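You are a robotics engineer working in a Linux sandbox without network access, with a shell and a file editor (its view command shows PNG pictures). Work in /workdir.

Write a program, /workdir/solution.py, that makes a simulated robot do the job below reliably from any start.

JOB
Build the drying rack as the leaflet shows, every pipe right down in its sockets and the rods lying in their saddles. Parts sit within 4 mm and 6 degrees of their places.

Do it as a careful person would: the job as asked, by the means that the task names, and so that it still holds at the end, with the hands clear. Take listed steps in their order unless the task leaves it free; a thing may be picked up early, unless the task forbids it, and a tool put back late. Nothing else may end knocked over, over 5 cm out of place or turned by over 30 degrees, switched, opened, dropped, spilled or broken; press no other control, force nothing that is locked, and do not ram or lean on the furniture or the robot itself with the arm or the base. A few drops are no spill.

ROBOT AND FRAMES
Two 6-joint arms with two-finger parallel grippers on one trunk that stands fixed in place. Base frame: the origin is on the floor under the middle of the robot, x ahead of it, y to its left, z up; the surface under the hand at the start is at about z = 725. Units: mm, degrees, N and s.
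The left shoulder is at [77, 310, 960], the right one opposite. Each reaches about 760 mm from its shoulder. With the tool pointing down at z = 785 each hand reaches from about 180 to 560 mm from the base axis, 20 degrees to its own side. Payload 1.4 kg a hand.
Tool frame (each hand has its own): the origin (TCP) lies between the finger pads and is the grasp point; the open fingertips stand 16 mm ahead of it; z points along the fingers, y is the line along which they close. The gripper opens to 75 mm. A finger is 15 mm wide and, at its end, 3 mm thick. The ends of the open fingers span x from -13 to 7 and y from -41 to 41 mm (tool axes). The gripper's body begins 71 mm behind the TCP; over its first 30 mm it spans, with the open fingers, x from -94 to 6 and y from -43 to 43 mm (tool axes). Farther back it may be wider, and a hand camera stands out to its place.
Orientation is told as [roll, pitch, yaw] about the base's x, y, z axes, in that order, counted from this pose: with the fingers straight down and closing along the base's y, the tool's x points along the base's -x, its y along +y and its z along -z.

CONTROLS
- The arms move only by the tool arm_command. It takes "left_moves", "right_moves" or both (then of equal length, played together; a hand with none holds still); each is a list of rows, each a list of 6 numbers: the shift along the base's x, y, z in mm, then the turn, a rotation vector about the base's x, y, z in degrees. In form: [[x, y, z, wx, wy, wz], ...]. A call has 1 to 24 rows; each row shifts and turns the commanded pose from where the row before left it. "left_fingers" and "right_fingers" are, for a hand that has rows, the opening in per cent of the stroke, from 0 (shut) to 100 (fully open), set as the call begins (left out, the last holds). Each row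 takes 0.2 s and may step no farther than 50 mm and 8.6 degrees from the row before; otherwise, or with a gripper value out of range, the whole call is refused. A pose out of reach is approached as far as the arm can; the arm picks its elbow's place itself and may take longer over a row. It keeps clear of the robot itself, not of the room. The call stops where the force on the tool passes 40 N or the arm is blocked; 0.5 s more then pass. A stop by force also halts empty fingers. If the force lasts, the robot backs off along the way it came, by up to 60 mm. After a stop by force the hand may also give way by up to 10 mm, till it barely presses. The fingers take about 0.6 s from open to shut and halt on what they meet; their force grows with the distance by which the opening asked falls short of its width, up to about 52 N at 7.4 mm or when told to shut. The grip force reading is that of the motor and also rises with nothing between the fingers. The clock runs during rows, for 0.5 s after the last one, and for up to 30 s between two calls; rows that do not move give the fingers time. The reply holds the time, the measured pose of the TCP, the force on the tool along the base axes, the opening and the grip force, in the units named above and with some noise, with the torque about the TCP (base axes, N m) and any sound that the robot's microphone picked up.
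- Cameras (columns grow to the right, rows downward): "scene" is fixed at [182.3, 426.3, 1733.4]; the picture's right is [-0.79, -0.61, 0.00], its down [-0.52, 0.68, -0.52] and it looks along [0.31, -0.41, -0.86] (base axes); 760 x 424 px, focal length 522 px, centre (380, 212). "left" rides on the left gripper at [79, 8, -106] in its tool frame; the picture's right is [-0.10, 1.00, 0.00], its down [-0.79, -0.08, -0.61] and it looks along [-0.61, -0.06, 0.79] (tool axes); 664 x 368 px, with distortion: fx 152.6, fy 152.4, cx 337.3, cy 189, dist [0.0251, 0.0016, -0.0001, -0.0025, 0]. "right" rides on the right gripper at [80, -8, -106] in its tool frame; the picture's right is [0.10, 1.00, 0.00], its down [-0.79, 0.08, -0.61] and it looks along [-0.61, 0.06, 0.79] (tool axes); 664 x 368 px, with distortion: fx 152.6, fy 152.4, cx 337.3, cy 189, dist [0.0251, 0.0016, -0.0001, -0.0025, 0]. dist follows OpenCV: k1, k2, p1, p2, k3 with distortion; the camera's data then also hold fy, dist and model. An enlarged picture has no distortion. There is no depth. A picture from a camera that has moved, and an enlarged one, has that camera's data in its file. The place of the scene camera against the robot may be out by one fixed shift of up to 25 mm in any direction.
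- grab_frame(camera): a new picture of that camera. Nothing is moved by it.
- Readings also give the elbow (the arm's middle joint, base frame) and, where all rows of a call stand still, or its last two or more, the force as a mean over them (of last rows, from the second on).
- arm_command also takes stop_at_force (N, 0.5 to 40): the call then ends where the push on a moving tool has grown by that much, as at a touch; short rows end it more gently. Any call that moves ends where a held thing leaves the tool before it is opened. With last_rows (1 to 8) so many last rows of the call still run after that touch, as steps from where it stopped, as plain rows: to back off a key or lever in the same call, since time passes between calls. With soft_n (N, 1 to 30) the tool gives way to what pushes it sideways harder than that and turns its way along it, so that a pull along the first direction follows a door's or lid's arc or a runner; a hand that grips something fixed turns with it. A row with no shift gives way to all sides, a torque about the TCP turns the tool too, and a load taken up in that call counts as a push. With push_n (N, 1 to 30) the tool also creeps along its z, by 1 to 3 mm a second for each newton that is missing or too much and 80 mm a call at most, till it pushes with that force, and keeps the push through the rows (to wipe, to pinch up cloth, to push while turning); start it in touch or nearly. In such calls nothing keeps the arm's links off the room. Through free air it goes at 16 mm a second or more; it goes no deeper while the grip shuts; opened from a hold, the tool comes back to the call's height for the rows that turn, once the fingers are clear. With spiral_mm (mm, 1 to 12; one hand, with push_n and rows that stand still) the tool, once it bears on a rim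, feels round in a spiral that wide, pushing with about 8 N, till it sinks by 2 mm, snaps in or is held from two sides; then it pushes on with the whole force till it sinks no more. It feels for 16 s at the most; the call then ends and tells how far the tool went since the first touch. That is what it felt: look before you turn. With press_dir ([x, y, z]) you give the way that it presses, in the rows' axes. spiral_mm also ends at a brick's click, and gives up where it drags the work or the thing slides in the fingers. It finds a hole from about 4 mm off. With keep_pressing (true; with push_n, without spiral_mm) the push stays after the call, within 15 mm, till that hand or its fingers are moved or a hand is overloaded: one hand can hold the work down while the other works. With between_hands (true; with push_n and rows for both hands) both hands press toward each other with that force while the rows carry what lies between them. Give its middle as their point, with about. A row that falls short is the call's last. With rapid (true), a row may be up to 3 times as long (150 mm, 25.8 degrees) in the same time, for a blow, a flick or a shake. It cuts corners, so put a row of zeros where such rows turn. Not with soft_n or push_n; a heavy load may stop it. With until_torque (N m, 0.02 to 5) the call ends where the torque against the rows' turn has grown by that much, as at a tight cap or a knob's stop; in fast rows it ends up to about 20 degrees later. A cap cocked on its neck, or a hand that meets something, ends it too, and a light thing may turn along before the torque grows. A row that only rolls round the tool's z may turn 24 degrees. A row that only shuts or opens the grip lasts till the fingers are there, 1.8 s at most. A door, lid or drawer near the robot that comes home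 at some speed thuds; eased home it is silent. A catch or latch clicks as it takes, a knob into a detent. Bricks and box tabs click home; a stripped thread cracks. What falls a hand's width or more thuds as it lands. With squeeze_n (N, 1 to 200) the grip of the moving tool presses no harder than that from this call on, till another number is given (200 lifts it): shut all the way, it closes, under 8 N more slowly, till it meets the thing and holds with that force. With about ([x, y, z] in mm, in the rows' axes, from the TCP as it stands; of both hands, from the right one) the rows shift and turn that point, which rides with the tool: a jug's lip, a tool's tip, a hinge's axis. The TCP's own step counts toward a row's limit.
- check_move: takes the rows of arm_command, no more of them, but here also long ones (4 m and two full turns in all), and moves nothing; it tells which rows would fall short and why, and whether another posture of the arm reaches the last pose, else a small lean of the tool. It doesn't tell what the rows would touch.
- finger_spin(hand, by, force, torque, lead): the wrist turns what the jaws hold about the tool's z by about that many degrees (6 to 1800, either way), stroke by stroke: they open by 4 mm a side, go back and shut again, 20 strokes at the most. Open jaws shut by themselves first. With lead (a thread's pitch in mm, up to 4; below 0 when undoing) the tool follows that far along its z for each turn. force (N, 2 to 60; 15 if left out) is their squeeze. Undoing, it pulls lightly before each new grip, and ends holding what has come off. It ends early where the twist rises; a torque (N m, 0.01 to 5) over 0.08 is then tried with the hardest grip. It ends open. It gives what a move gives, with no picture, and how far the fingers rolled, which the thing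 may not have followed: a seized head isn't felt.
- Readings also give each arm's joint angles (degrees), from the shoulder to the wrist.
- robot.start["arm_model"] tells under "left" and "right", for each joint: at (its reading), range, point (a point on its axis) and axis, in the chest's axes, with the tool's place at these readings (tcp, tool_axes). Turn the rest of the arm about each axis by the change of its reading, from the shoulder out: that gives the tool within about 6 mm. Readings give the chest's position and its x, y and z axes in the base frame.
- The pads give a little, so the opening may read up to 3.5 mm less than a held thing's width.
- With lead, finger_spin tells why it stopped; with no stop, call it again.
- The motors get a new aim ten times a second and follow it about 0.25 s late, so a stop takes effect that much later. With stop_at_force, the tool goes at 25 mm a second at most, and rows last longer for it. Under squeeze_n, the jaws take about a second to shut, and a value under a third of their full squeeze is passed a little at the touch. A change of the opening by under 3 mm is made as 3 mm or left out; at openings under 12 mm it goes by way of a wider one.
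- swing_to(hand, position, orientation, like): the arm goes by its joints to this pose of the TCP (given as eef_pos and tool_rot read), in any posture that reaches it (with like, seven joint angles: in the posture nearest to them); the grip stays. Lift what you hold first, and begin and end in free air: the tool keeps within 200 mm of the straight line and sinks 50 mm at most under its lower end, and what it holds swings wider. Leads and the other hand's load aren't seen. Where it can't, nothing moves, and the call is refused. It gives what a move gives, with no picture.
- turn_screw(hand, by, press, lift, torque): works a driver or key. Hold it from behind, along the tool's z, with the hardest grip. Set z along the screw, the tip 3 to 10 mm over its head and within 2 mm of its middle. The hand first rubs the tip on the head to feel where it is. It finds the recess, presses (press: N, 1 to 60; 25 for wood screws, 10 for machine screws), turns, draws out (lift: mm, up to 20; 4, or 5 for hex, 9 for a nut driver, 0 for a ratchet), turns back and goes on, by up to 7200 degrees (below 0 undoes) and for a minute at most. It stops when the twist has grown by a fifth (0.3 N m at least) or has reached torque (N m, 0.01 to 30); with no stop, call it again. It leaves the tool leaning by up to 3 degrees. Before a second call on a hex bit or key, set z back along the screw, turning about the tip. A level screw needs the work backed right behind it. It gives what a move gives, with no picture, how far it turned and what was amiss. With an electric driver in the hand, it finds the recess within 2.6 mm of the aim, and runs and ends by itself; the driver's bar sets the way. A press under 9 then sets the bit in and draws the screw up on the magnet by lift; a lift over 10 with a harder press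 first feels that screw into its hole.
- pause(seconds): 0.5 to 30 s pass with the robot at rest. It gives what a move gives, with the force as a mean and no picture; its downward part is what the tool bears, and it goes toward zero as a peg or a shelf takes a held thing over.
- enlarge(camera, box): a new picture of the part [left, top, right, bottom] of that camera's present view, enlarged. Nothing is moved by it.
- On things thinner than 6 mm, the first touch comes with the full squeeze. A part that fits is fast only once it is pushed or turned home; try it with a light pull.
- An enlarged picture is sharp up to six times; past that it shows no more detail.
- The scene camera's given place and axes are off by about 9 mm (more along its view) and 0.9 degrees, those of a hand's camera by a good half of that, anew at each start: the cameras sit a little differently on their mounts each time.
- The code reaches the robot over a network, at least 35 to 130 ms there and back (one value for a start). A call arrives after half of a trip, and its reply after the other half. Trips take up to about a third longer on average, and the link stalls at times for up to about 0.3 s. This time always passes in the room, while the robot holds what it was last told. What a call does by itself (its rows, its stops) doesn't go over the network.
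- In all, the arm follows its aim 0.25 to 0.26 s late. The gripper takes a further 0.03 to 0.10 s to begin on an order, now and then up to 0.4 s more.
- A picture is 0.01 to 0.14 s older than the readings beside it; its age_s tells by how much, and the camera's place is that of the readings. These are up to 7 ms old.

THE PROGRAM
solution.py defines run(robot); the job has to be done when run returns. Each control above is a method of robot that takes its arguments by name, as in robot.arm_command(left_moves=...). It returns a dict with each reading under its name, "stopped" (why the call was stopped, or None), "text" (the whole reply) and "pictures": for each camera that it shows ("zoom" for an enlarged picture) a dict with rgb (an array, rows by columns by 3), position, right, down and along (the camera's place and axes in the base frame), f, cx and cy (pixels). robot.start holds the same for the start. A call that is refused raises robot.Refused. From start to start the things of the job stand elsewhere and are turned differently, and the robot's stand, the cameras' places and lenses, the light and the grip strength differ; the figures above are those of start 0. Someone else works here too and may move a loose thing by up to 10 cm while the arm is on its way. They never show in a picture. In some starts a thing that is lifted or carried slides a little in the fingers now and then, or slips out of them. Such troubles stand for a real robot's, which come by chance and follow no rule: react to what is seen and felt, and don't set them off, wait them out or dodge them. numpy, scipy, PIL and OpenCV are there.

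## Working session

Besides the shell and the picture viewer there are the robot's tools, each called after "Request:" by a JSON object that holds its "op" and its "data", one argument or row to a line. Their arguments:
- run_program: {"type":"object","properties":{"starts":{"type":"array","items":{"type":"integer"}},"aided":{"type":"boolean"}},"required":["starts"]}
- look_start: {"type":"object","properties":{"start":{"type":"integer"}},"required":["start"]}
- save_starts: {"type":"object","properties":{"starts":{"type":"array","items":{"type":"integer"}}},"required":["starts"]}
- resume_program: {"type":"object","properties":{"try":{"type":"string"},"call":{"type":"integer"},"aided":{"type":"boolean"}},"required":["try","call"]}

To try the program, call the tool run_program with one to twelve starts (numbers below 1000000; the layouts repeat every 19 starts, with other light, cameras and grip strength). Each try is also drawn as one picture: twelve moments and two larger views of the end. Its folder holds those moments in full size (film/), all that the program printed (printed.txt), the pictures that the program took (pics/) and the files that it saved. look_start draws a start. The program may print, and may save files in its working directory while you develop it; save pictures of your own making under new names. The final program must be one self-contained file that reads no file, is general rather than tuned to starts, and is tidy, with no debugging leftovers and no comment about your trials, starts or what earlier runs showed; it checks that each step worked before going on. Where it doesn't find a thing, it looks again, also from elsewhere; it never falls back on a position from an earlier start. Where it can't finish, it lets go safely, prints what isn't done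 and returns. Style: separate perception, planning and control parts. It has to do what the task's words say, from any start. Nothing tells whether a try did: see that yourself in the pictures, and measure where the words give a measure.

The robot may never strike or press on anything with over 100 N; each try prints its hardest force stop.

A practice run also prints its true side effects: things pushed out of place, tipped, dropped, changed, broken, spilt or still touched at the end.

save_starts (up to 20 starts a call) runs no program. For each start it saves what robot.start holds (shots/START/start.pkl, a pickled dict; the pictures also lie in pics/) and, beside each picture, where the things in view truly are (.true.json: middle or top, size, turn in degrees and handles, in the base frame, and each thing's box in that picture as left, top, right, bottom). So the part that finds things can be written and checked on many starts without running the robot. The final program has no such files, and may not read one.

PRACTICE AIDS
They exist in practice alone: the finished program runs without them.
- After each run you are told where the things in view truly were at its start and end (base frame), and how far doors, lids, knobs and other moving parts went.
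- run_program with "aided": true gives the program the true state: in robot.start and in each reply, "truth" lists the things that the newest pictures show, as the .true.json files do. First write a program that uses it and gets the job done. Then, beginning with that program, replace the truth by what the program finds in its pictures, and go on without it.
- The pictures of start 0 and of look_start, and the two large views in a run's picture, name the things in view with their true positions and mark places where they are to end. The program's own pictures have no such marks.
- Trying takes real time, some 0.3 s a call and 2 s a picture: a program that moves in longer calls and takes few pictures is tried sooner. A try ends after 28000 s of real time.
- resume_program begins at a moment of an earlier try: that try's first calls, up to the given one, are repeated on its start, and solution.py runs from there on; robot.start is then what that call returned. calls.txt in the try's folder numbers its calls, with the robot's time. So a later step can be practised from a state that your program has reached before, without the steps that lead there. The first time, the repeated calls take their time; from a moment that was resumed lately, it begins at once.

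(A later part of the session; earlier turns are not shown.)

```bash
cd /workdir && cat src/f_world.py src/g_eyes.py
```

```text
# ======================================================================================
# Perception 2: one Kalman filter over the arms' errors, the cameras' mounts and all poses.
# ======================================================================================

def lever_matrix(r):
    """Takes the nudge of a frame to that of a frame fixed to it at the offset r."""
    A = np.eye(6)
    A[:3, 3:] = [[0, r[2], -r[1]], [-r[2], 0, r[0]], [r[1], -r[0], 0]]
    return A


def both(R):
    return np.kron(np.eye(2), R)


class Body:
    """Something whose pose is known, with an uncertainty, in its parent's frame."""

    def __init__(self, world, shape, T, root, parent=None, kind=None):
        self.world, self.shape, self.T, self.parent, self.kind = world, shape, T, parent, kind
        self.cells, self.seen_from, self.holder, self.origin = world.add(self, root @ root.T), set(), None, T

    def pose(self):
        return self.parent.pose() @ self.T if self.parent else self.T

    def jacobian(self):
        H = np.zeros((6, len(self.world.cov)))
        if self.parent:
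            above = self.parent.pose()
            H = lever_matrix(above[:3, :3] @ self.T[:3, 3]) @ self.parent.jacobian()
        H[:, self.cells] = both(above[:3, :3]) if self.parent else np.eye(6)
        return H

    def correct(self, x):
        self.T = nudged(self.T, x)


class Hand:
    """The true pose of a tool: the joint readings plus fixed offsets, a fixed shift that leaves the TCP nearly
    right straight ahead of the shoulder, and a rest that changes with the posture."""

    OFFSETS = np.array([0.4, 0.5, 0.4, 2.7, 1.8, 3.0]) * DEG
    REST = spread(1.2, 0.33)

    def __init__(self, world, start, side):
        self.world, self.side, self.kin, self.parent = world, side, Kinematics(start, side), None
        self.offsets, self.shift, self.rest, self.width = np.zeros(6), np.zeros(3), np.zeros(6), STROKE
        self.q = self.kin.solve(read_pose(start, side))
        ahead = self.kin.solve(pose((450, self.kin.points[0, 1], TABLE + 40), TOOL_DOWN))
        root = np.diag(np.r_[self.OFFSETS, 2, 2, 2.5, np.diag(self.REST)])
        root[6:9, :6] = -self.kin.jacobian(ahead)[:3] * self.OFFSETS
        self.cells = world.add(self, root @ root.T)
        self.read_mount = inv(read_pose(start, side)) @ camera_pose(start["pictures"][side])
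        self.camera = Body(world, None, self.read_mount, both(self.read_mount[:3, :3]) @ spread((3.3, 3.3, 9), 0.38), self)
        self.fingers = Body(world, None, np.eye(4), spread(0.1, 0.1), self)

    def pose(self, q=None):
        return nudged(shifted(self.kin.tool((self.q if q is None else q) + self.offsets), self.shift), self.rest)

    def joint_points(self, q=None):
        return self.kin.chain((self.q if q is None else q) + self.offsets)[2] + self.shift

    def joints_for(self, T):
        """The readings at which the tool truly has the pose T."""
        return self.kin.solve(shifted(nudged(T, -self.rest), -self.shift)) - self.offsets

    def joints_for_many(self, T):
        """Roughly the same for an array of poses, and by how many mm the arm could still stretch."""
        q, stretch = self.kin.solve_many(pose(-self.shift) @ T)
        return q - self.offsets, stretch

    def jacobian(self):
        H = np.zeros((6, len(self.world.cov)))
        H[:, self.cells] = np.hstack([self.kin.jacobian(self.q + self.offsets), np.eye(6)[:, :3], np.eye(6)])
        return H

    def correct(self, x):
        self.offsets, self.shift, self.rest = self.offsets + x[:6], self.shift + x[6:9], self.rest + x[9:]

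    def moved_to(self, read):
        q = self.kin.solve(read)
        keep, cells, cov = np.exp(-np.linalg.norm(q - self.q) / 0.8), self.cells[9:], self.world.cov
        self.q, self.rest = q, self.rest * keep
        cov[cells] *= keep
        cov[:, cells] *= keep
        cov[np.ix_(cells, cells)] += (1 - keep ** 2) * self.REST ** 2


class World:
    """All that is known: the hands, the cameras, and the things on the table."""

    def __init__(self, start):
        self.nodes, self.cov, self.things, self.spare, self.holders = [], np.zeros((0, 0)), [], [], []
        self.base = self.block = None
        self.steps, self.bad_poses = rack_steps(), []
        self.table_points = [(*start[side + "_eef_pos"][:2], TABLE + z) for side in ("left", "right") for z in (-99, 99)]
        self.hands = {side: Hand(self, start, side) for side in ("left", "right")}
        self.cameras = {side: hand.camera for side, hand in self.hands.items()}
        self.cameras["scene"] = Body(self, None, camera_pose(start["pictures"]["scene"]), spread(15, 0.8))
        self.right_end, self.back_end = min(-455, start["right_eef_pos"][1] - 60), 0

    def read(self, reply):
        for side, hand in self.hands.items():
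            hand.moved_to(read_pose(reply, side))
            hand.width = reply[side + "_width"]

    def new(self, shape, T, root, parent=None, kind=None):
        body = self.spare.pop() if self.spare else Body(self, shape, T, root)
        body.shape, body.kind, body.seen_from, body.holder = shape, kind, set(), None
        self.put(body, parent, T, root)
        self.things.append(body)
        return body

    def forget(self, body):
        self.things.remove(body)
        self.spare.append(body)
        self.unseat(body)

    def places(self):
        return list(itertools.chain(*self.steps))

    def present_step(self):
        """The first of the leaflet's steps that has an empty place."""
        return next((step for step in self.steps if not all(place.part for place in step)), None)

    def seat(self, part, place, T):
        """A part has been left in its place, with the pose T in the room."""
        self.put(part, self.base, inv(self.base.pose()) @ T, spread((0.8, 0.8, 2), 0.8))
        place.part = part

    def unseat(self, part):
        for place in self.places():
            if place.part is part:
                place.part = None

    def loose(self, kind=None):
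        """The parts that are neither held nor built in."""
        return [b for b in self.things if b.kind and b.parent is None and kind in (None, b.kind)]

    def held(self, hand):
        return next((b for b in self.things if b.parent is hand), None)

    def lacking(self, views):
        """The kinds of which the kit has more parts than have been seen from so many sides."""
        return [kind for kind, count in KIT.items()
                if sum(b.kind is kind and len(b.seen_from) >= views for b in self.things) < count]

    def doubt(self, body):
        """How body may have moved unseen in its parent's frame: slid in the jaws, rocked in its socket, or been pushed."""
        if isinstance(body.parent, Hand):
            axis = body.T[:3, 2]
            turns = np.array([np.r_[0, 0, 0, EY * 6 * DEG], np.r_[0, 0, 0, axis * (not body.kind.spins) * 6 * DEG]]).T
            slides = np.array([np.r_[axis * 7, 0, 0, 0], np.r_[cross(axis, EY) * 2.5, 0, 0, 0]]).T
            return np.hstack([slides, about(turns, -body.T[:3, 3])])
        return spread((2.5, 2.5, 6), 2.5) if body.parent else spread((9, 9, 0), (0, 0, 5))

    def fixtures(self):
        """The shapes and poses of what stands still. There is room beside and behind whatever lies on the table."""
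        for body in self.things:
            if body.parent is None and len(body.seen_from) > 1:
                corners = apply(body.pose(), body.shape.corners)
                self.right_end = min(self.right_end, corners[:, 1].min() - 58)
                self.back_end = max(self.back_end, corners[:, 0].max() + 25)
        return self.holders + [(b.holder, b.pose()) for b in self.things if b.holder] + [
            (TRUNK, np.eye(4)), (WALL, pose(EY * self.right_end)), (BACK, pose(EX * max(self.back_end, 560)))]

    def mark_table(self):
        """Notes that the table reaches at least as far as what lies on it."""
        for body in self.things:
            if body.parent is None and len(body.seen_from) > 1:
                corners = apply(body.pose(), body.shape.corners * 0.8)[:, :2]
                self.table_points += [(x, y, TABLE + z) for x, y in corners for z in (-99, 99)]

    def overlapped(self, kind, T):
        """Whether a part at T would lie inside something that is known."""
        P = apply(T, 0.85 * kind.balls[:, :3])
        return any((b.shape.distance(apply(inv(b.pose()), P)) < 0.4 * kind.balls[:, 3]).any() for b in self.things)

    def add(self, node, cov):
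        n = len(self.cov)
        self.cov = np.pad(self.cov, (0, len(cov)))
        self.cov[n:, n:] = cov
        self.nodes.append(node)
        return np.arange(n, len(self.cov))

    @staticmethod
    def relative(frame, body):
        """The pose of body in frame (None is the room), and the Jacobian of its nudges."""
        if frame is None:
            return body.pose(), body.jacobian()
        F, B = frame.pose(), body.pose()
        return inv(F) @ B, both(F[:3, :3].T) @ (body.jacobian() - lever_matrix(B[:3, 3] - F[:3, 3]) @ frame.jacobian())

    def prior(self, frame, body):
        T, H = self.relative(frame, body)
        return T, H @ self.cov @ H.T

    def observe(self, frame, body, T, info, pull=0):
        """Takes in that body was found at T in frame, with this information matrix and left-over gradient."""
        x = np.zeros(len(self.cov))
        for _ in range(3):
            guess, H = self.relative(frame, body)
            PH = self.cov @ H.T
            gain = PH @ np.linalg.inv(np.eye(6) + info @ H @ PH)
            step = gain @ (info @ (difference(T, guess) + H @ x) + pull) - x
            for node in self.nodes:
                node.correct(step[node.cells])
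            x += step
        self.cov = self.cov - gain @ info @ PH.T
        self.cov = (self.cov + self.cov.T) / 2

    def attach(self, body, parent):
        """From now on body moves with parent."""
        T, H = self.relative(parent, body)
        rows = H @ self.cov
        rows[:, body.cells] = rows @ H.T
        self.cov[body.cells], self.cov[:, body.cells] = rows, rows.T
        body.T, body.parent = T, parent
        self.unseat(body)

    def loosen(self, body, root):
        self.cov[np.ix_(body.cells, body.cells)] += root @ root.T

    def put(self, body, parent, T, root):
        """Forgets what was known of body and sets it at T in parent."""
        self.cov[body.cells], self.cov[:, body.cells] = 0, 0
        body.T, body.parent = T, parent
        self.loosen(body, root)

    def take_hold(self, hand, part):
        """The jaws have shut on a part and squared it up between them."""
        part.origin = part.pose()
        T = inv(hand.pose()) @ part.origin
        point = T[:3, 3] - T[:3, 2] * (T[:3, 3] @ T[:3, 2])
        axis = unit(T[:3, 2] * (1, 0, 1))
        R = rot(turn_between(T[:3, 2], axis))
        T = pose(point * (1, 0, 1) + R @ (T[:3, 3] - point), R @ T[:3, :3])
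        turns = [np.r_[0, 0, 0, EY * 2 * DEG], np.r_[0, 0, 0, cross(EY, axis) * 0.4 * DEG]]
        turns += [np.r_[0, 0, 0, axis * 3 * DEG]] * (not part.kind.spins)
        if part.holder:
            self.holders.append((part.holder, part.origin))
        self.put(part, hand, T, np.hstack([spread((1.2, 0.25, 1.2), 0), about(np.array(turns).T, point - T[:3, 3])]))
        self.unseat(part)
        part.holder = None


# ======================================================================================
# Perception 3: taking pictures and locating known things in them.
# ======================================================================================

class Eyes:
    def __init__(self, robot, world):
        self.robot, self.world, self.lenses = robot, world, robot.start["pictures"]

    def pixels(self, name, points):
        """Where points of the room lie in a camera's plain picture."""
        lens, V = self.lenses[name], apply(inv(self.world.cameras[name].pose()), points)
        xy = V[:, :2] / np.maximum(V[:, 2:], 0.3 * np.linalg.norm(V, axis=1, keepdims=True))
        k1, k2 = lens.get("dist", (0, 0))[:2]
        r2 = (xy * xy).sum(1, keepdims=True)
        return lens["f"] * xy * (1 + k1 * r2 + k2 * r2 * r2) + (lens["cx"], lens["cy"])

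    def take(self, name, points, margin=8.0):
        """An enlarged picture that holds these points."""
        size = np.array(self.lenses[name]["rgb"].shape[1::-1])
        uv = np.clip(self.pixels(name, points), 0, size)
        half = size * np.clip(((np.ptp(uv, axis=0) + 2 * margin) / size).max(), 1 / 6, 1 if name == "scene" else 0.75) / 2
        middle = np.clip((uv.min(0) + uv.max(0)) / 2, half, size - half)
        box = [int(round(v)) for v in np.r_[middle - half, middle + half]]
        picture = Picture(self.robot.enlarge(camera=name, box=box)["pictures"]["zoom"])
        picture.name = name
        if name in self.world.hands:
            hand = self.world.hands[name]
            hand.moved_to(picture.read @ inv(hand.read_mount))
        return picture

    def blockers(self, name, skip):
        """What may hide things from a camera, in its frame."""
        back = inv(self.world.cameras[name].pose())
        found = [(body.shape, back @ body.pose(), 1.2) for body in self.world.things if body not in skip]
        for side, hand in self.world.hands.items():
            own = side == name
            if hand.fingers not in skip:
                found.append((gripper_shape(hand.width, not own), back @ hand.pose(), 1.2 if own else 5))
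            if not own:
                found.append((arm_shape(hand.joint_points()), back, 10))
        return found

    def fit(self, picture, body, doubt=None):
        """Fits one body, starting from what is known of it; doubt adds to that uncertainty, in its parent's axes."""
        camera = self.world.cameras[picture.name]
        guess, cov = self.world.prior(camera, body)
        far = np.linalg.norm(guess[:3, 3])
        deep = np.r_[unit(guess[:3, 3]) * 0.003 * far, 0, 0, 0]
        noise = spread(0.12 + 0.00015 * far, 0.12) ** 2 + np.outer(deep, deep)
        if doubt is not None:
            doubt = both((guess @ inv(body.T))[:3, :3]) @ doubt
            cov = cov + doubt @ doubt.T
        fit = Fit(picture, body.shape, guess, root_of(cov + noise), self.blockers(picture.name, [body])).solve()
        soften = np.linalg.inv(np.eye(6) + fit.info @ noise)
        fit.info, fit.pull = soften @ fit.info, soften @ fit.pull
        return fit

    def accept(self, fit, body):
        camera = self.world.cameras[fit.picture.name]
        self.world.observe(camera, body, fit.T, fit.info, fit.pull)
        body.seen_from.add((fit.picture.name, *np.rint(fit.picture.read[:3, 3] / 60)))

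    def locate(self, picture, body, least=0.36):
        """Updates what is known of a body. True if it was seen, False if it is missing, None if it is hidden or far."""
        detail = picture.f / np.linalg.norm(self.world.relative(self.world.cameras[picture.name], body)[0][:3, 3])
        if detail < 0.45:
            return None
        fit = self.fit(picture, body)
        if fit.count >= 25 and not (fit.good(0.6) and fit.weakest > 0.45 and fit.z @ fit.z < 16):
            doubt = self.world.doubt(body)
            moved = self.fit(picture, body, doubt)
            if moved.good(least) and moved.count > 0.7 * fit.count and (
                    moved.score + moved.weakest + 0.004 * (fit.z @ fit.z - moved.z @ moved.z) > fit.score + fit.weakest + 0.12):
                self.world.loosen(body, doubt)
                fit = moved
        if fit.good(least):
            self.accept(fit, body)
            return True
        return False if detail > 0.58 and fit.count >= (25 if fit.share > 0.6 else 120) else None

    def look(self, name, bodies, points=None, margin=8.0):
        """Locates the bodies in one new picture of them, or of the points; tells for each what locate does."""
        if points is None:
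            points = np.vstack([apply(body.pose(), body.shape.corners) for body in bodies])
        picture = self.take(name, points, margin)
        return [self.locate(picture, body) for body in bodies]

    def shown(self, name, points):
        """The share of these points that a camera would see past the arms."""
        camera, lens = self.world.cameras[name].pose(), self.lenses[name]
        uv = self.pixels(name, points)
        clear = (uv > 0).all(1) & (uv < lens["rgb"].shape[1::-1]).all(1)
        for shape, T, margin in self.blockers(name, self.world.things):
            clear &= ~shape.hides(inv(T)[:3, 3], apply(inv(camera @ T), points), margin)
        return clear.mean()

    def see_fingers(self, side):
        """Finds how a hand's camera sits, from the outline of its fingers."""
        fingers = self.world.hands[side].fingers
        fingers.shape = finger_outline(fingers.parent.width)
        fit = self.fit(self.take(side, apply(fingers.pose(), fingers.shape.corners)), fingers)
        if fit.good(0.5):
            self.accept(fit, fingers)
        return fit.good(0.5)


# ======================================================================================
# Perception 4: searching pictures for things whose places are not known.
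# ======================================================================================

class Finder:
    def __init__(self, eyes):
        self.eyes, self.world = eyes, eyes.world

    def scan(self, name, points, kinds=(), thorough=False):
        """Checks all that is known in a new picture of the points, and searches it for the base and for these kinds."""
        world, picture = self.world, self.eyes.take(name, points)
        if world.base is None or self.eyes.locate(picture, world.base) is False:
            self.find_base(picture)
        if world.base is None:
            return
        if world.block and self.eyes.locate(picture, world.block) is False:
            world.forget(world.block)
            world.block = None
        self.review(picture, world.loose())
        if world.block is None and (LONG in kinds or SHORT in kinds):
            self.find_block(picture)
        if thorough:
            self.find_fallen_in(picture, kinds)
        self.find_parts(picture, [k for k in kinds if thorough or k not in (LONG, SHORT)], thorough)

    def review(self, picture, parts):
        """Locates these parts anew; forgets and returns those that should be plain to see and are not."""
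        gone = [part for part in parts if self.eyes.locate(picture, part, 0.33) is False]
        for part in gone:
            self.world.forget(part)
        return gone

    def trials(self, picture, shape, rest, count, area, kind=None, level=TABLE, slack=1.0):
        """Fits of a shape where it best matches a picture, in one rest; each with a pose in that rest and its spread."""
        world, camera = self.world, self.world.cameras[picture.name].pose()
        sweep, found = Sweep(picture, camera, level + rest.T[2, 3], 6 if kind else 8), []
        root = spread((7, 7, slack), (slack, slack, 3 * (rest.period > 0))) if kind else spread((12, 12, 0), (0, 0, 3))
        anywhere = np.hstack([root, spread((300, 300, 0), (0, 0, 30 * (rest.period > 0)))])
        for T in sweep.poses(shape, rest.T, rest.period, area, count):
            if not (kind and world.overlapped(kind, T)):
                found.append((self.trial(picture, shape, T, root), T, anywhere))
        return found

    def trial(self, picture, shape, T, root):
        body = self.world.new(shape, T, root)
        fit = self.eyes.fit(picture, body)
        self.world.forget(body)
        return fit

    def best_trial(self, picture, shape, period):
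        trials = self.trials(picture, shape, Rest(np.eye(4), period), 3, WORK_AREA)
        return max([t for t in trials if t[0].good(0.55) and t[0].share > 0.45], key=lambda t: t[0].score, default=None)

    def find_base(self, picture):
        world, base = self.world, self.world.base
        things, world.things = world.things, [b for b in world.things if not base or base not in (b, b.parent)]
        found, world.things = self.best_trial(picture, BASE, np.pi), things
        if found:
            fit, T, root = found
            if base is None:
                base = world.base = world.new(BASE, T, root)
            if T[:3, 0] @ base.T[:3, 0] < 0:
                T, fit.T = [X @ pose(R=rot(EZ * np.pi)) for X in (T, fit.T)]
            world.put(base, None, T, root)
            self.eyes.accept(fit, base)

    def find_block(self, picture):
        """Searches for the block with its pipes, and takes each pipe to be on its peg until a picture denies it."""
        world, found = self.world, self.best_trial(picture, FULL_BLOCK, 2 * np.pi)
        if found:
            fit, T, root = found
            block = world.new(BLOCK, T, root)
            self.eyes.accept(fit, block)
            pipes = [world.new(kind.shape, peg, spread((0.7, 0.7, 0.5), (0.7, 0.7, 0)), block, kind)
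                     for kind, peg in PEGS if not world.overlapped(kind, block.T @ peg)]
            for pipe in pipes:
                world.attach(pipe, None)
            gone = self.review(picture, pipes)
            if len(gone) < 2:
                world.block = block
            else:
                for body in {block, *pipes} - {*gone}:
                    world.forget(body)

    def find_fallen_in(self, picture, kinds):
        """Searches the present step's empty places for parts that have dropped into them."""
        world, root = self.world, spread((2, 2, 6), 2)
        for place in world.present_step() or []:
            T = world.base.pose() @ place.T
            known = [b for b in world.things if b.kind is place.kind and np.linalg.norm((b.pose() - T)[:3, 3]) < 25]
            if place.kind in kinds and not known:
                fit = self.trial(picture, place.kind.shape, T, root)
                if fit.good(0.5) and fit.share > 0.5 and fit.coloured_like(place.kind):
                    self.eyes.accept(fit, world.new(place.kind.shape, T, root, None, place.kind))

    def find_parts(self, picture, kinds, thorough):
        """Searches a picture for more parts of these kinds: as laid out, or if thorough in any rest."""
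        world, trials = self.world, []
        board = apply(world.base.pose(), BASE.corners)[:, :2]
        for kind in kinds:
            searches = [(kind.rests[0], TABLE, 1.0, WORK_AREA)]
            if thorough:
                searches += [(rest, TABLE, 5.0, WORK_AREA) for rest in kind.rests[1:]]
                searches += [(rest, TABLE + BOARD, 5.0, (board.min(0), board.max(0))) for rest in kind.rests[-2:]]
            for rest, level, slack, area in searches:
                count = 4 + len([b for b in world.things if b.kind is kind])
                trials += [(*t, kind, rest) for t in self.trials(picture, kind.shape, rest, count, area, kind, level, slack)]
        camera = world.cameras[picture.name].pose()
        for fit, T, root, kind, rest in sorted(trials, key=lambda t: -t[0].score - t[0].weakest):
            if fit.good(0.4) and fit.share > 0.6 and fit.coloured_like(kind) and not world.overlapped(kind, camera @ fit.T):
                part = world.new(kind.shape, T, root, None, kind)
                part.holder = rest.holder
                self.eyes.accept(fit, part)
```

```bash
cd /workdir && cat src/i_plan.py src/j_control.py
```

```text
# ======================================================================================
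# Planning: grips, views and ways that the arms reach and that keep clear of everything.
# ======================================================================================

def placed_balls(T, balls):
    """The balls as they lie for each of the poses T."""
    P = balls[:, :3] @ np.swapaxes(T[..., :3, :3], -1, -2) + T[..., None, :3, 3]
    return np.concatenate([P, np.broadcast_to(balls[:, 3:], P.shape[:-1] + (2,))], -1)


def slid(T, directions, distances):
    """For each of the poses T, that pose shifted along its direction by each of the distances."""
    out = np.repeat(T[:, None], len(distances), 1)
    out[..., :3, 3] += np.reshape(directions, (-1, 1, 3)) * np.array(distances)[:, None]
    return out


def way_out(T):
    """The most upward direction in which open jaws at T can leave what is between them."""
    return unit(EZ - T[..., :3, 1] * T[..., 2:3, 1] - 0.05 * T[..., :3, 2])


def open_width(kind):
    return 2 * kind.radius + 14


class Room:
    """The obstacles for one hand as they are now, without some things."""

    def __init__(self, world, side, skip=(), floor=TABLE, other_arm=True):
        self.hand, self.floor, self.bad_poses = world.hands[side], floor, world.bad_poses
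        other = world.hands["left" if side == "right" else "right"]
        solids = [(b.shape, b.pose()) for b in world.things if b not in skip and b.parent is not self.hand]
        solids += [(gripper_shape(STROKE, True), other.pose()), (arm_shape(other.joint_points()), np.eye(4))] * other_arm
        self.solids = [(shape, inv(T)) for shape, T in solids + world.fixtures()]

    def plus(self, shape, T):
        room = copy.copy(self)
        room.solids = self.solids + [(shape, inv(T))]
        return room

    def crowding(self, balls):
        """For each ball: 0 if it has the room it wants, 1 if it touches something, more if it goes in."""
        flat = balls.reshape(-1, 5)
        centres, reach, gap = flat[:, :3], flat[:, 3] + flat[:, 4], flat[:, 2] - self.floor
        columns = np.ascontiguousarray(centres.T)
        for shape, back in self.solids:
            corners = apply(inv(back), shape.corners)
            near = np.flatnonzero(columns[2] - reach < corners[:, 2].max())
            for k in (0, 1):
                near = near[(columns[k, near] + reach[near] > corners[:, k].min())
                            & (columns[k, near] - reach[near] < corners[:, k].max())]
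            if len(near):
                gap[near] = np.minimum(gap[near], shape.distance(apply(back, centres[near])))
        return np.maximum((reach - gap) / flat[:, 4], 0).reshape(balls.shape[:-1])

    def along(self, path, in_hand):
        """The worst crowding of the arm, and of the balls in its tool frame, at each of these joint readings."""
        balls = []
        for q in path:
            joints = self.hand.joint_points(q)
            links = np.vstack([np.linspace(joints[2], joints[3], 6)[2:], joints[4]])
            balls.append(np.vstack([placed_balls(self.hand.pose(q), in_hand), np.c_[links, np.tile((40, 20), (5, 1))]]))
        return self.crowding(np.array(balls)).max(1)


def strain(hand, T, spare=6):
    """A cost for each of the tool poses T that grows toward the arm's limits, and is infinite within spare degrees."""
    q, stretch = hand.joints_for_many(T)
    free = np.minimum(q - hand.kin.limits[:, 0], hand.kin.limits[:, 1] - q) / DEG - (0, 0, 22, 0, 10, 0)
    cost = (np.clip(1 - free / (20, 15, 35, 15, 40, 25), 0, None) ** 2).sum(-1) * 3
    return np.where((free.min(-1) > spare) & (stretch > 1), cost, np.inf)


@functools.cache
def grips_of(kind):
    """Poses of the tool in the part's frame at which nothing but the pads touches the part, and their costs."""
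    rows = list(itertools.product(kind.spots, range(0, 360, 10), [0] if kind.spins else range(0, 360, 10), (1, 8)))
    grips = np.array([pose((0, 0, spot), rot(EZ * spin * DEG) @ rot(EY * tilt * DEG)) @ pose((3, 0, -depth))
                      for spot, tilt, spin, depth in rows])
    spot, _, _, depth = np.array(rows).T
    costs = 0.06 * depth + (np.maximum(20 - (kind.half - spot), 0) / 8 if kind in (LONG, SHORT) else spot / 30)
    balls = gripper_balls(2 * kind.radius, "left")
    fine = np.array([(kind.shape.distance(P[:, :3]) - balls[:, 3] > np.where(balls[:, 2] > -60, -0.2, 8)).all()
                     for P in placed_balls(grips, balls)])
    return grips[fine], costs[fine]


class Station:
    """The ways in which one hand can hold a part at one pose, with a cost for each grip and twin.

    Where the grip is given, there is less choice, and so less room is asked for.
    """

    def __init__(self, room, kind, T, grip=None):
        self.bare, self.room, self.kind = room, room.plus(kind.shape, T), kind
        grips, self.grip_costs = grips_of(kind) if grip is None else (grip[None], np.zeros(1))
        self.spare, self.tightest = (6, 0.8) if grip is None else (0, 1.15)
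        self.tools = T @ kind.twins[None] @ grips[:, None]
        lean = np.arccos(np.clip(-self.tools[..., 2, 2], -1, 1))
        self.costs = strain(room.hand, self.tools, self.spare) + (lean / (50 * DEG)) ** 2 + 2 * self.tools[..., 2, 1] ** 2
        for bad in room.bad_poses:
            self.costs += 2 * np.exp(-(((self.tools - bad) / (0.5, 0.5, 0.5, 50)) ** 2).sum((-1, -2)))
        self.checked = np.isinf(self.costs)

    def check(self, grips, twins):
        """Adds the cost of crowding on the way in and out, and on the way up with the part."""
        T, hand = self.tools[grips, twins], self.room.hand
        ways, lifted = slid(T, way_out(T), (0, 12, 28, 50)), slid(T, EZ, (15, 35))
        crowding = np.where(np.isinf(strain(hand, np.array([ways[:, -1], lifted[:, -1]]), self.spare).sum(0)), np.inf, 0)
        wide, shut = [gripper_balls(width, hand.side) for width in (open_width(self.kind), 2 * self.kind.radius)]
        for room, poses, balls in ((self.room, ways[:, :1], wide), (self.room, ways[:, 1:], wide), (self.bare, lifted, shut)):
            left = crowding < self.tightest
            if left.any():
                crowding[left] = np.maximum(crowding[left], room.crowding(placed_balls(poses[left], balls)).max((1, 2)))
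        self.costs[grips, twins] += np.where(crowding < self.tightest, 5 * crowding ** 2, np.inf)
        self.checked[grips, twins] = True


def best_grip(stations, limit=np.inf):
    """The cheapest grip that serves at all stations: its cost and the tool's pose at each; or None."""
    own = stations[0].grip_costs
    while True:
        least = np.array([s.costs.min(1) for s in stations])
        total = own + least.sum(0)
        grip = total.argmin()
        if total[grip] >= limit:
            return None
        twins = [s.costs[grip].argmin() for s in stations]
        if all(s.checked[grip, twin] for s, twin in zip(stations, twins)):
            return total[grip], [s.tools[grip, twin] for s, twin in zip(stations, twins)]
        for k, s in enumerate(stations):
            if not s.checked[grip, twins[k]]:
                others = own + np.delete(least, k, 0).sum(0)
                totals = np.where(s.checked, np.inf, s.costs + others[:, None]).ravel()
                batch = np.argsort(totals)[:80]
                s.check(*np.unravel_index(batch[np.isfinite(totals[batch])], s.costs.shape))


Move = collections.namedtuple("Move", "cost side part grip place")


def cheapest_move(world, sources, place):
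    """The best way to a place for one of the sources, each a part, its pose and an extra cost."""
    best = Move(np.inf, None, None, None, place)
    for (part, T, extra), side in itertools.product(sources, world.hands):
        room = Room(world, side, [part, place.part], other_arm=False)
        start = Station(room, place.kind, T)
        if np.isfinite(start.costs).any():
            found = best_grip([start, Station(room, place.kind, world.base.pose() @ place.T)], best.cost - extra)
            if found:
                best = Move(found[0] + extra, side, part, inv(T) @ found[1][0], place)
    return best


def next_move(world, step):
    """The next move in a step of the leaflet. The farthest place comes first, and so does a part that is in the way.

    A place that is awkward to reach with any grip taken at the table is served by way of another place of the step.
    """
    base, parts = world.base.pose(), world.loose(step[0].kind)
    over_base = [(np.abs(apply(inv(base), part.pose()[:3, 3])[:2]) < BASE.high[:2]).all() for part in parts]
    sources = [(part, part.pose(), -3.0 * over) for part, over in zip(parts, over_base)]
    shoulder = np.clip(np.mean([T[1, 3] for _, T, _ in sources] or [0]), -300, 300) * EY
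    empty = [place for place in step if place.part is None]
    for place in sorted(empty, key=lambda place: -np.linalg.norm((base @ place.T)[:2, 3] - shoulder[:2])):
        best = cheapest_move(world, sources, place)
        for stage in step:
            if stage is not place and best.cost > 4.5:
                first = cheapest_move(world, sources, stage)
                second = cheapest_move(world, [(stage.part, stage.part.pose() if stage.part else base @ stage.T, 0)], place)
                if first.cost + second.cost + 1.5 < best.cost:
                    best = (second if stage.part else first)._replace(cost=first.cost + second.cost + 1.5)
        if best.side:
            return best
    return None


def held_at(world, part, T):
    """The cost and the tool's pose with which a held part is best set at the pose T, or at a twin of it; or None."""
    found = best_grip([Station(Room(world, part.parent.side, other_arm=False), part.kind, T, inv(part.T))])
    return found and (found[0], found[1][0])


def resting_place(world, part):
    """The tool's pose with which a held part is best laid down: where the table is known to be and is free,
    else where it was taken from; or None."""
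    room, table, options = Room(world, part.parent.side, other_arm=False), Hull(world.table_points), []
    for x, y, rest in itertools.product(range(200, 700, 35), range(-600, 600, 35), part.kind.rests):
        if rest.bare and table.distance(np.array([(x, y, TABLE)]))[0] < 0:
            for yaw in np.arange(0, rest.period + 1e-6, 30 * DEG):
                T = flat_pose(x, y, TABLE, yaw) @ rest.T
                balls = placed_balls(T, part.kind.balls)
                if table.distance(balls[:, :3] * (1, 1, 0) + EZ * TABLE).max() < 0:
                    options.append((np.linalg.norm(T[:3, 3] - room.hand.kin.points[0] - (330, 0, 0)), T, balls))
    room.floor, found = 0, []
    for _, T, balls in sorted(options, key=lambda option: option[0]):
        if len(found) < 12 and room.crowding(balls + (0, 0, 0, 0, 8)).max() == 0:
            found += filter(None, [held_at(world, part, T)])
    found = found or list(filter(None, [held_at(world, part, part.origin)]))
    return min(found, key=lambda option: option[0])[1] if found else None


def views(room, point, distance, before=()):
    """Clear tool poses from which the hand's camera sees a point, best first; unlike the view directions before."""
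    hand, sight = room.hand, np.array([-np.sin(14 * DEG), 0, np.cos(14 * DEG)])
    turns = np.array([rot(EZ * azimuth * DEG) @ rot(-EY * lean * DEG) @ TOOL_DOWN @ rot(EZ * roll * DEG)
                      for azimuth in range(-120, 121, 20) for lean in (0, 15, 30, 45, 60) for roll in (-40, 0, 40)])
    T = np.tile(np.eye(4), (len(turns), 1, 1))
    T[:, :3, :3], T[:, :3, 3] = turns, point - turns @ (sight * distance + hand.camera.T[:3, 3])
    costs = strain(hand, T) + (1 + turns[:, 2, 2]) * 2 + 0.3 * np.abs(hand.joints_for_many(T)[0] - hand.q).sum(1)
    for direction in before:
        costs += 4 * np.exp(-((turns @ sight - direction) ** 2).sum(1) / 0.2)
    costs[room.crowding(placed_balls(T, gripper_balls(STROKE, hand.side) + (0, 0, 0, 0, 25))).max(1) > 0] = np.inf
    return [T[i] for i in np.argsort(costs) if np.isfinite(costs[i])]


def raised(hand, T, rise):
    """Joint readings on the straight way up from T, drawn toward the shoulder if need be; or None."""
    inward = unit((hand.kin.points[0] - T[:3, 3]) * (1, 1, 0))
    for share in (0, 0.3, 0.6, 1.0):
        way = EZ + inward * share
        if np.isfinite(strain(hand, shifted(T, way * rise))):
            return [hand.joints_for(shifted(T, way * height)) for height in np.linspace(0, rise, int(rise / 40) + 2)]
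    return None


def between(corners, hand, step):
    """Joint readings through the corners, about step mm of the tool's way apart."""
    path = []
    for a, b in zip(corners, corners[1:]):
        move = hand.kin.jacobian((a + b) / 2) @ (b - a)
        length = max(np.linalg.norm(move[:3]), 200 * np.linalg.norm(move[3:]), 150 * np.abs(b - a).max())
        path += list(np.linspace(a, b, int(length / step) + 2)[1:])
    return path


def worst_between(crowding):
    """The worst crowding on a way, but for the stretches that lead straight out of a tight start and into a tight end."""
    for _ in range(2):
        while len(crowding) > 1 and crowding[1] < crowding[0] - 0.04:
            crowding = crowding[1:]
        crowding = crowding[::-1]
    return crowding.max()


def find_way(room, goal, balls):
    """Corners of a clear way in joint space from where the hand is to the tool pose goal; or None."""
    hand = room.hand
    start, ends = hand.pose(), [hand.q, hand.joints_for(goal)]
    wide = balls * (1, 1, 1, 1, 0) + (0, 0, 0, 0, 22)
    allowed = max(0.25, room.along(ends, balls).max() + 0.1)
    low, best = max(start[2, 3], goal[2, 3]), (0.9, None)
    for top in (None, low, low + 30, low + 60, low + 100, low + 150, low + 200):
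        up, down = [[q] if top is None else raised(hand, T, top - T[2, 3]) for T, q in zip((start, goal), ends)]
        if up and down:
            upright = room.along(ends + between(up, hand, 15) + between(down, hand, 15), balls).max()
            across = worst_between(room.along(up[-1:] + between([up[-1], down[-1]], hand, 15), wide))
            crowding = max(across, upright * (upright > allowed))
            if crowding < best[0]:
                best = crowding, up + down[::-1]
            if crowding < 0.1:
                break
    return best[1]


def rest_pose(world, side, focus):
    """A clear pose for an idle hand: drawn in, far from the base, and out of the scene camera's sight of focus."""
    hand, room, eye = world.hands[side], Room(world, side, floor=TABLE + 200), world.cameras["scene"].pose()[:3, 3]
    outward, balls, options = 1 if side == "left" else -1, gripper_balls(STROKE, side), []
    for turn, reach, lean in itertools.product(range(0, 61, 10), (230, 290), (0, 15)):
        R = rot(EZ * outward * turn * DEG)
        T = pose(hand.kin.points[0] * (1, 1, 0) + R @ (reach, 0, 1030), R @ rot(-EY * lean * DEG) @ TOOL_DOWN)
        q = hand.joints_for(T)
        hidden = arm_shape(hand.joint_points(q)).hides(eye, focus, 20)
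        hidden |= gripper_shape(STROKE, True).hides(apply(inv(T), eye), apply(inv(T), focus), 20)
        options.append((strain(hand, T) + 30 * room.along([q], balls + (0, 0, 0, 0, 15))[0] + 3 * hidden.mean() - turn / 40, T))
    return min(options, key=lambda option: option[0])[1]


class Joint:
    """A held part and the place where it is to go: their geometry as now known."""

    def __init__(self, world, part, place):
        self.base, self.hand, self.part, self.place = world.base, part.parent, part, place
        self.carriers = [c.part for c in place.carriers if c]

    def mouths(self):
        """Where the sockets or saddles are, in the room."""
        frames = [c.part.pose() @ inv(c.home) if c else self.base.pose() for c in self.place.carriers]
        return np.array([apply(T, mouth) for T, mouth in zip(frames, self.place.mouths)])

    def seat(self):
        """The pose that the part is to have, given where its carriers are."""
        base, mouths = self.base.pose(), self.mouths()
        drawn = apply(base, self.place.mouths)
        R = rot(turn_between(drawn[1] - drawn[0], mouths[1] - mouths[0])) if len(mouths) > 1 else np.eye(3)
        return pose(mouths.mean(0), R) @ pose(-drawn.mean(0)) @ base @ self.place.home

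    def tool(self, height):
        """The tool's pose with the part's feet at that height over the mouths."""
        return shifted(self.seat() @ inv(self.part.T), EZ * (height + self.place.depth))

    def gaps(self):
        """From each mouth to the foot that is to enter it."""
        return apply(self.part.pose() @ inv(self.place.home), self.place.mouths - EZ * self.place.depth) - self.mouths()

    def in_line(self):
        return np.linalg.norm(self.gaps()[:, :2], axis=1).max() < 8

    def deeper_than(self, depth):
        """Whether every foot is that far down its mouth."""
        return self.in_line() and self.gaps()[:, 2].max() < -depth

    def sticking_point(self):
        """The point to press through: between the mouths, nearer to one whose foot lags behind."""
        shares = np.exp((self.gaps()[:, 2] - self.gaps()[:, 2].max()) / 5)
        return shares @ self.mouths() / shares.sum()

    def surroundings(self):
        around = np.array(list(itertools.product((-35, 35), (-35, 35), (-25, 25))))
        return np.vstack([*(self.mouths()[:, None] + around), apply(self.part.pose(), self.part.shape.corners)])

    def hover(self, height, aside):
        """The tool's pose from which the shoulder joint alone lowers the part into its mouths, the weights of
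        a miss from there, and that joint's turn per mm down."""
        hand, mouths = self.hand, self.mouths()
        entry = shifted(self.tool(-0.5), self.base.pose()[:3, :2] @ aside)
        q = hand.joints_for(entry)
        shoulder = hand.kin.jacobian(q + hand.offsets)[:, 1]
        levers = [lever_matrix(m - entry[:3, 3]) for m in mouths]
        rise = np.mean(levers, 0)[2]
        rate = -1 / (rise @ shoulder)
        landed = np.eye(6) + np.outer(shoulder, rise) * rate
        rows = [lever[:2] @ landed / (0.55 * len(mouths) ** 0.5) for lever in levers]
        rows += [landed[3:5] / (1.2 * DEG), [(levers[0] - levers[-1])[2] @ landed / 2.5, rise / (0.5 * height)]]
        q[1] -= rate * (height + 0.5)
        return hand.pose(q), np.vstack(rows), rate


# ======================================================================================
# Control: moves one arm by joint targets, making up for the joints' friction and softness.
# ======================================================================================

class Stopped(Exception):
    """The robot cut a move short."""


class Arm:
    STIFFNESS = np.array([80, 80, 80, 10, 10, 10]) * 1000.0       # N mm per radian
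    FRICTION = np.array([0.35, 1.3, 1.0, 0.85, 0.6, 0.6]) * DEG   # how far an aim must lead its joint to move it
    GRAIN = np.array([0.1, 0.14, 0.25, 0.04, 0.03, 0.06]) * DEG   # scatter of a joint's smallest steps
    KICK = np.array([0.92, 1.7, 1.4, 1.15, 1.35, 1.3])            # the least pulse that moves a joint, over its friction
    KICK_GAIN = np.array([0.5, 0.3, 0.8, 0.7, 1.3, 0.8])

    def __init__(self, robot, hand):
        self.robot, self.hand, self.side, self.kin = robot, hand, hand.side, hand.kin
        self.aim, self.friction, self.kick = hand.q.copy(), self.FRICTION, np.tile(self.KICK, (2, 1))
        self.reply = robot.start

    def take(self, reply):
        self.reply = reply
        self.hand.world.read(reply)

    def send(self, aims, opening=None, **options):
        """Plays joint aims, one a row; steps that are too long are split."""
        rows = []
        for aim in np.clip(aims, *(self.kin.limits + (DEG, -DEG)).T):
            step = difference(self.kin.tool(aim), self.kin.tool(self.aim))
            n = int(max(np.linalg.norm(step[:3]) / 44, np.linalg.norm(step[3:]) / (7.8 * DEG))) + 1
            for q in np.linspace(self.aim, aim, n + 1)[1:]:
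                step, self.aim = difference(self.kin.tool(q), self.kin.tool(self.aim)), q
                rows.append([float(v) for v in np.r_[step[:3], step[3:] / DEG]])
        if opening is not None:
            options[self.side + "_fingers"] = float(np.clip(100 * opening / STROKE, 0, 100))
        for i in range(0, len(rows), 24):
            try:
                reply = self.robot.arm_command(**{self.side + "_moves": rows[i:i + 24]}, **options)
                self.take(reply)
            except self.robot.Refused as refusal:
                reply = {"stopped": f"refused: {refusal}"}
            if reply["stopped"]:
                self.aim = self.hand.q.copy()
                raise Stopped(reply["stopped"])

    def follow(self, path, hold=1, **options):
        """Goes through joint readings, one a row."""
        steps = np.diff([self.hand.q] + list(path), axis=0)
        aims = list(path + self.friction * np.sign(steps) * (np.abs(steps) > 0.03 * DEG))
        self.send(aims + aims[-1:] * hold, **options)

    def travel(self, corners, speed=170.0, **options):
        """Goes through corners in joint space, easing off and on, and learns from where the joints come to rest."""
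        fine = np.array([corners[0]] + between(corners, self.hand, 2.0))
        rows = int(len(fine) * 2.0 / (speed * 0.2) * 1.25) + 2
        t = np.linspace(0, 1, rows + 1)[1:]
        t = t - 0.6 * np.sin(2 * np.pi * t) / (2 * np.pi)
        self.follow(fine[np.rint(t * (len(fine) - 1)).astype(int)], hold=2, **options)
        lag = self.aim - self.hand.q
        self.aim = self.hand.q + np.where(np.abs(lag) < 1.7 * self.friction, lag, 1.2 * np.sign(lag) * self.friction)

    def line(self, T, speed=100.0):
        """Joint readings along the straight way to the tool pose T."""
        start = self.hand.pose()
        d = difference(T, start)
        n = int(max(np.linalg.norm(d[:3]), np.linalg.norm(d[3:]) * 250) / (speed * 0.2)) + 1
        return np.array([self.hand.joints_for(blend(start, T, (i + 1) / n)) for i in range(n)])

    def feel(self):
        """Sways the joints a little to and fro, to learn their friction and their sag in this posture."""
        signs, q = np.array([1, 1, -1, 1, 1, 1]), self.hand.q.copy()
        swing = signs * (self.friction + np.array([0.35, 0.7, 0.9, 0.7, 0.7, 0.7]) * DEG)
        lags = []
        for shares in ((0.5, 1, 1, 0, -0.6, -0.85, -1, -1), (0, 0.6, 0.85, 1, 1)):
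            self.send([q + share * swing for share in shares])
            lags.append(self.aim - self.hand.q)
        self.friction = np.clip(signs * (lags[1] - lags[0]) / 2, 0.6 * self.FRICTION, 1.7 * self.FRICTION)
        self.aim = self.aim - np.mean(lags, 0)
        self.kick = np.tile(self.KICK, (2, 1))

    def trim(self, T, weights, tries=12):
        """Brings the tool so close to T that its nudge from there, times weights, is shorter than 1; returns that length.

        Joints stick and then jump, so each try moves only those that are worth it, by a short pulse.
        """
        for left in range(tries, -1, -1):
            miss = weights @ difference(T, self.hand.pose())
            if np.linalg.norm(miss) < 1 or not left:
                return np.linalg.norm(miss)
            self.pulse(self.cheapest_step(weights @ self.kin.jacobian(self.hand.q + self.hand.offsets), miss))

    def cheapest_step(self, J, miss):
        """The joint step that is expected to leave the least of the miss, given how coarsely each joint steps."""
        effect, best = (J * J).sum(0), (np.inf, None)
        for used in itertools.product((0, 1), repeat=6):
            A = J * used
            step = np.linalg.solve(A.T @ A + np.diag(0.06 * effect + 1e-6), A.T @ miss)
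            left = ((miss - A @ step) ** 2).sum() + effect @ (0.06 * step ** 2 + used * self.GRAIN ** 2)
            if any(used) and left < best[0]:
                best = left, step
        return np.clip(best[1], -DEG, DEG)

    def pulse(self, step):
        """Moves joints by small steps: the aim leaps past their friction and falls back to where they are to rest."""
        rest, up = self.hand.q + step, (step > 0).astype(int)
        leap = rest + np.sign(step) * self.kick[up, range(6)] * self.friction + step * self.KICK_GAIN
        early = np.r_[leap[0], rest[1:]]
        self.send([early] * (2 if step[0] else 1) + [leap, rest, rest])
        short = rest - self.hand.q
        change = np.clip(0.35 * np.sign(step) * short, -0.07 * DEG, 0.07 * DEG) * (1 + self.KICK_GAIN) / self.friction
        self.kick[up, range(6)] += change
        self.kick = np.clip(self.kick, 0.75 * self.KICK, 1.4 * self.KICK)
        self.aim = self.aim - np.where((step == 0) & (np.abs(short) > 0.2 * DEG), 0.6 * short, 0)

    def dip(self, angle):
        """Lowers or raises the tool by the shoulder joint alone, which makes its way exactly known."""
        aims = np.tile(self.hand.q, (5, 1))
        aims[:, 1] += np.sign(angle) * self.friction[1] + angle * np.array([0.3, 0.65, 1, 1, 1])
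        self.send(aims)

    def grip(self, opening, rows=4, **options):
        self.send([self.aim] * rows, opening, **options)

    def relax(self):
        self.send([(self.aim + self.hand.q) / 2, self.hand.q])

    def press(self, force, point, wiggle=()):
        """Presses down with a force through a point of the room, while the aims make the excursions in wiggle."""
        q, lever = self.hand.q, point - self.hand.pose()[:3, 3]
        torque = self.kin.jacobian(q + self.hand.offsets).T @ np.r_[-EZ, cross(EZ, lever)] * force
        aim = q + torque / self.STIFFNESS + np.sign(torque) * self.friction * (0, 1, 0, 0, 0, 0)
        self.send([(self.aim + aim) / 2, aim, *[aim + excursion for excursion in wiggle], aim])

    def shiver(self):
        """A wiggle that shakes the joints free of their friction."""
        return [(-1) ** k * self.friction * (0.9, 1.05, -1.05, 2, 2, 2) for k in range(10)]

    def rock(self, point, angle):
        """A wiggle that leans the tool round and round about a point."""
        T = pose(-point) @ self.hand.pose()
        leans = [rot(EZ * k * np.pi / 4) @ EX * angle * min(k + 1, 4, 16 - k) / 4 for k in range(16)]
        return [self.hand.joints_for(pose(point, rot(lean)) @ T) - self.hand.q for lean in leans]
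```

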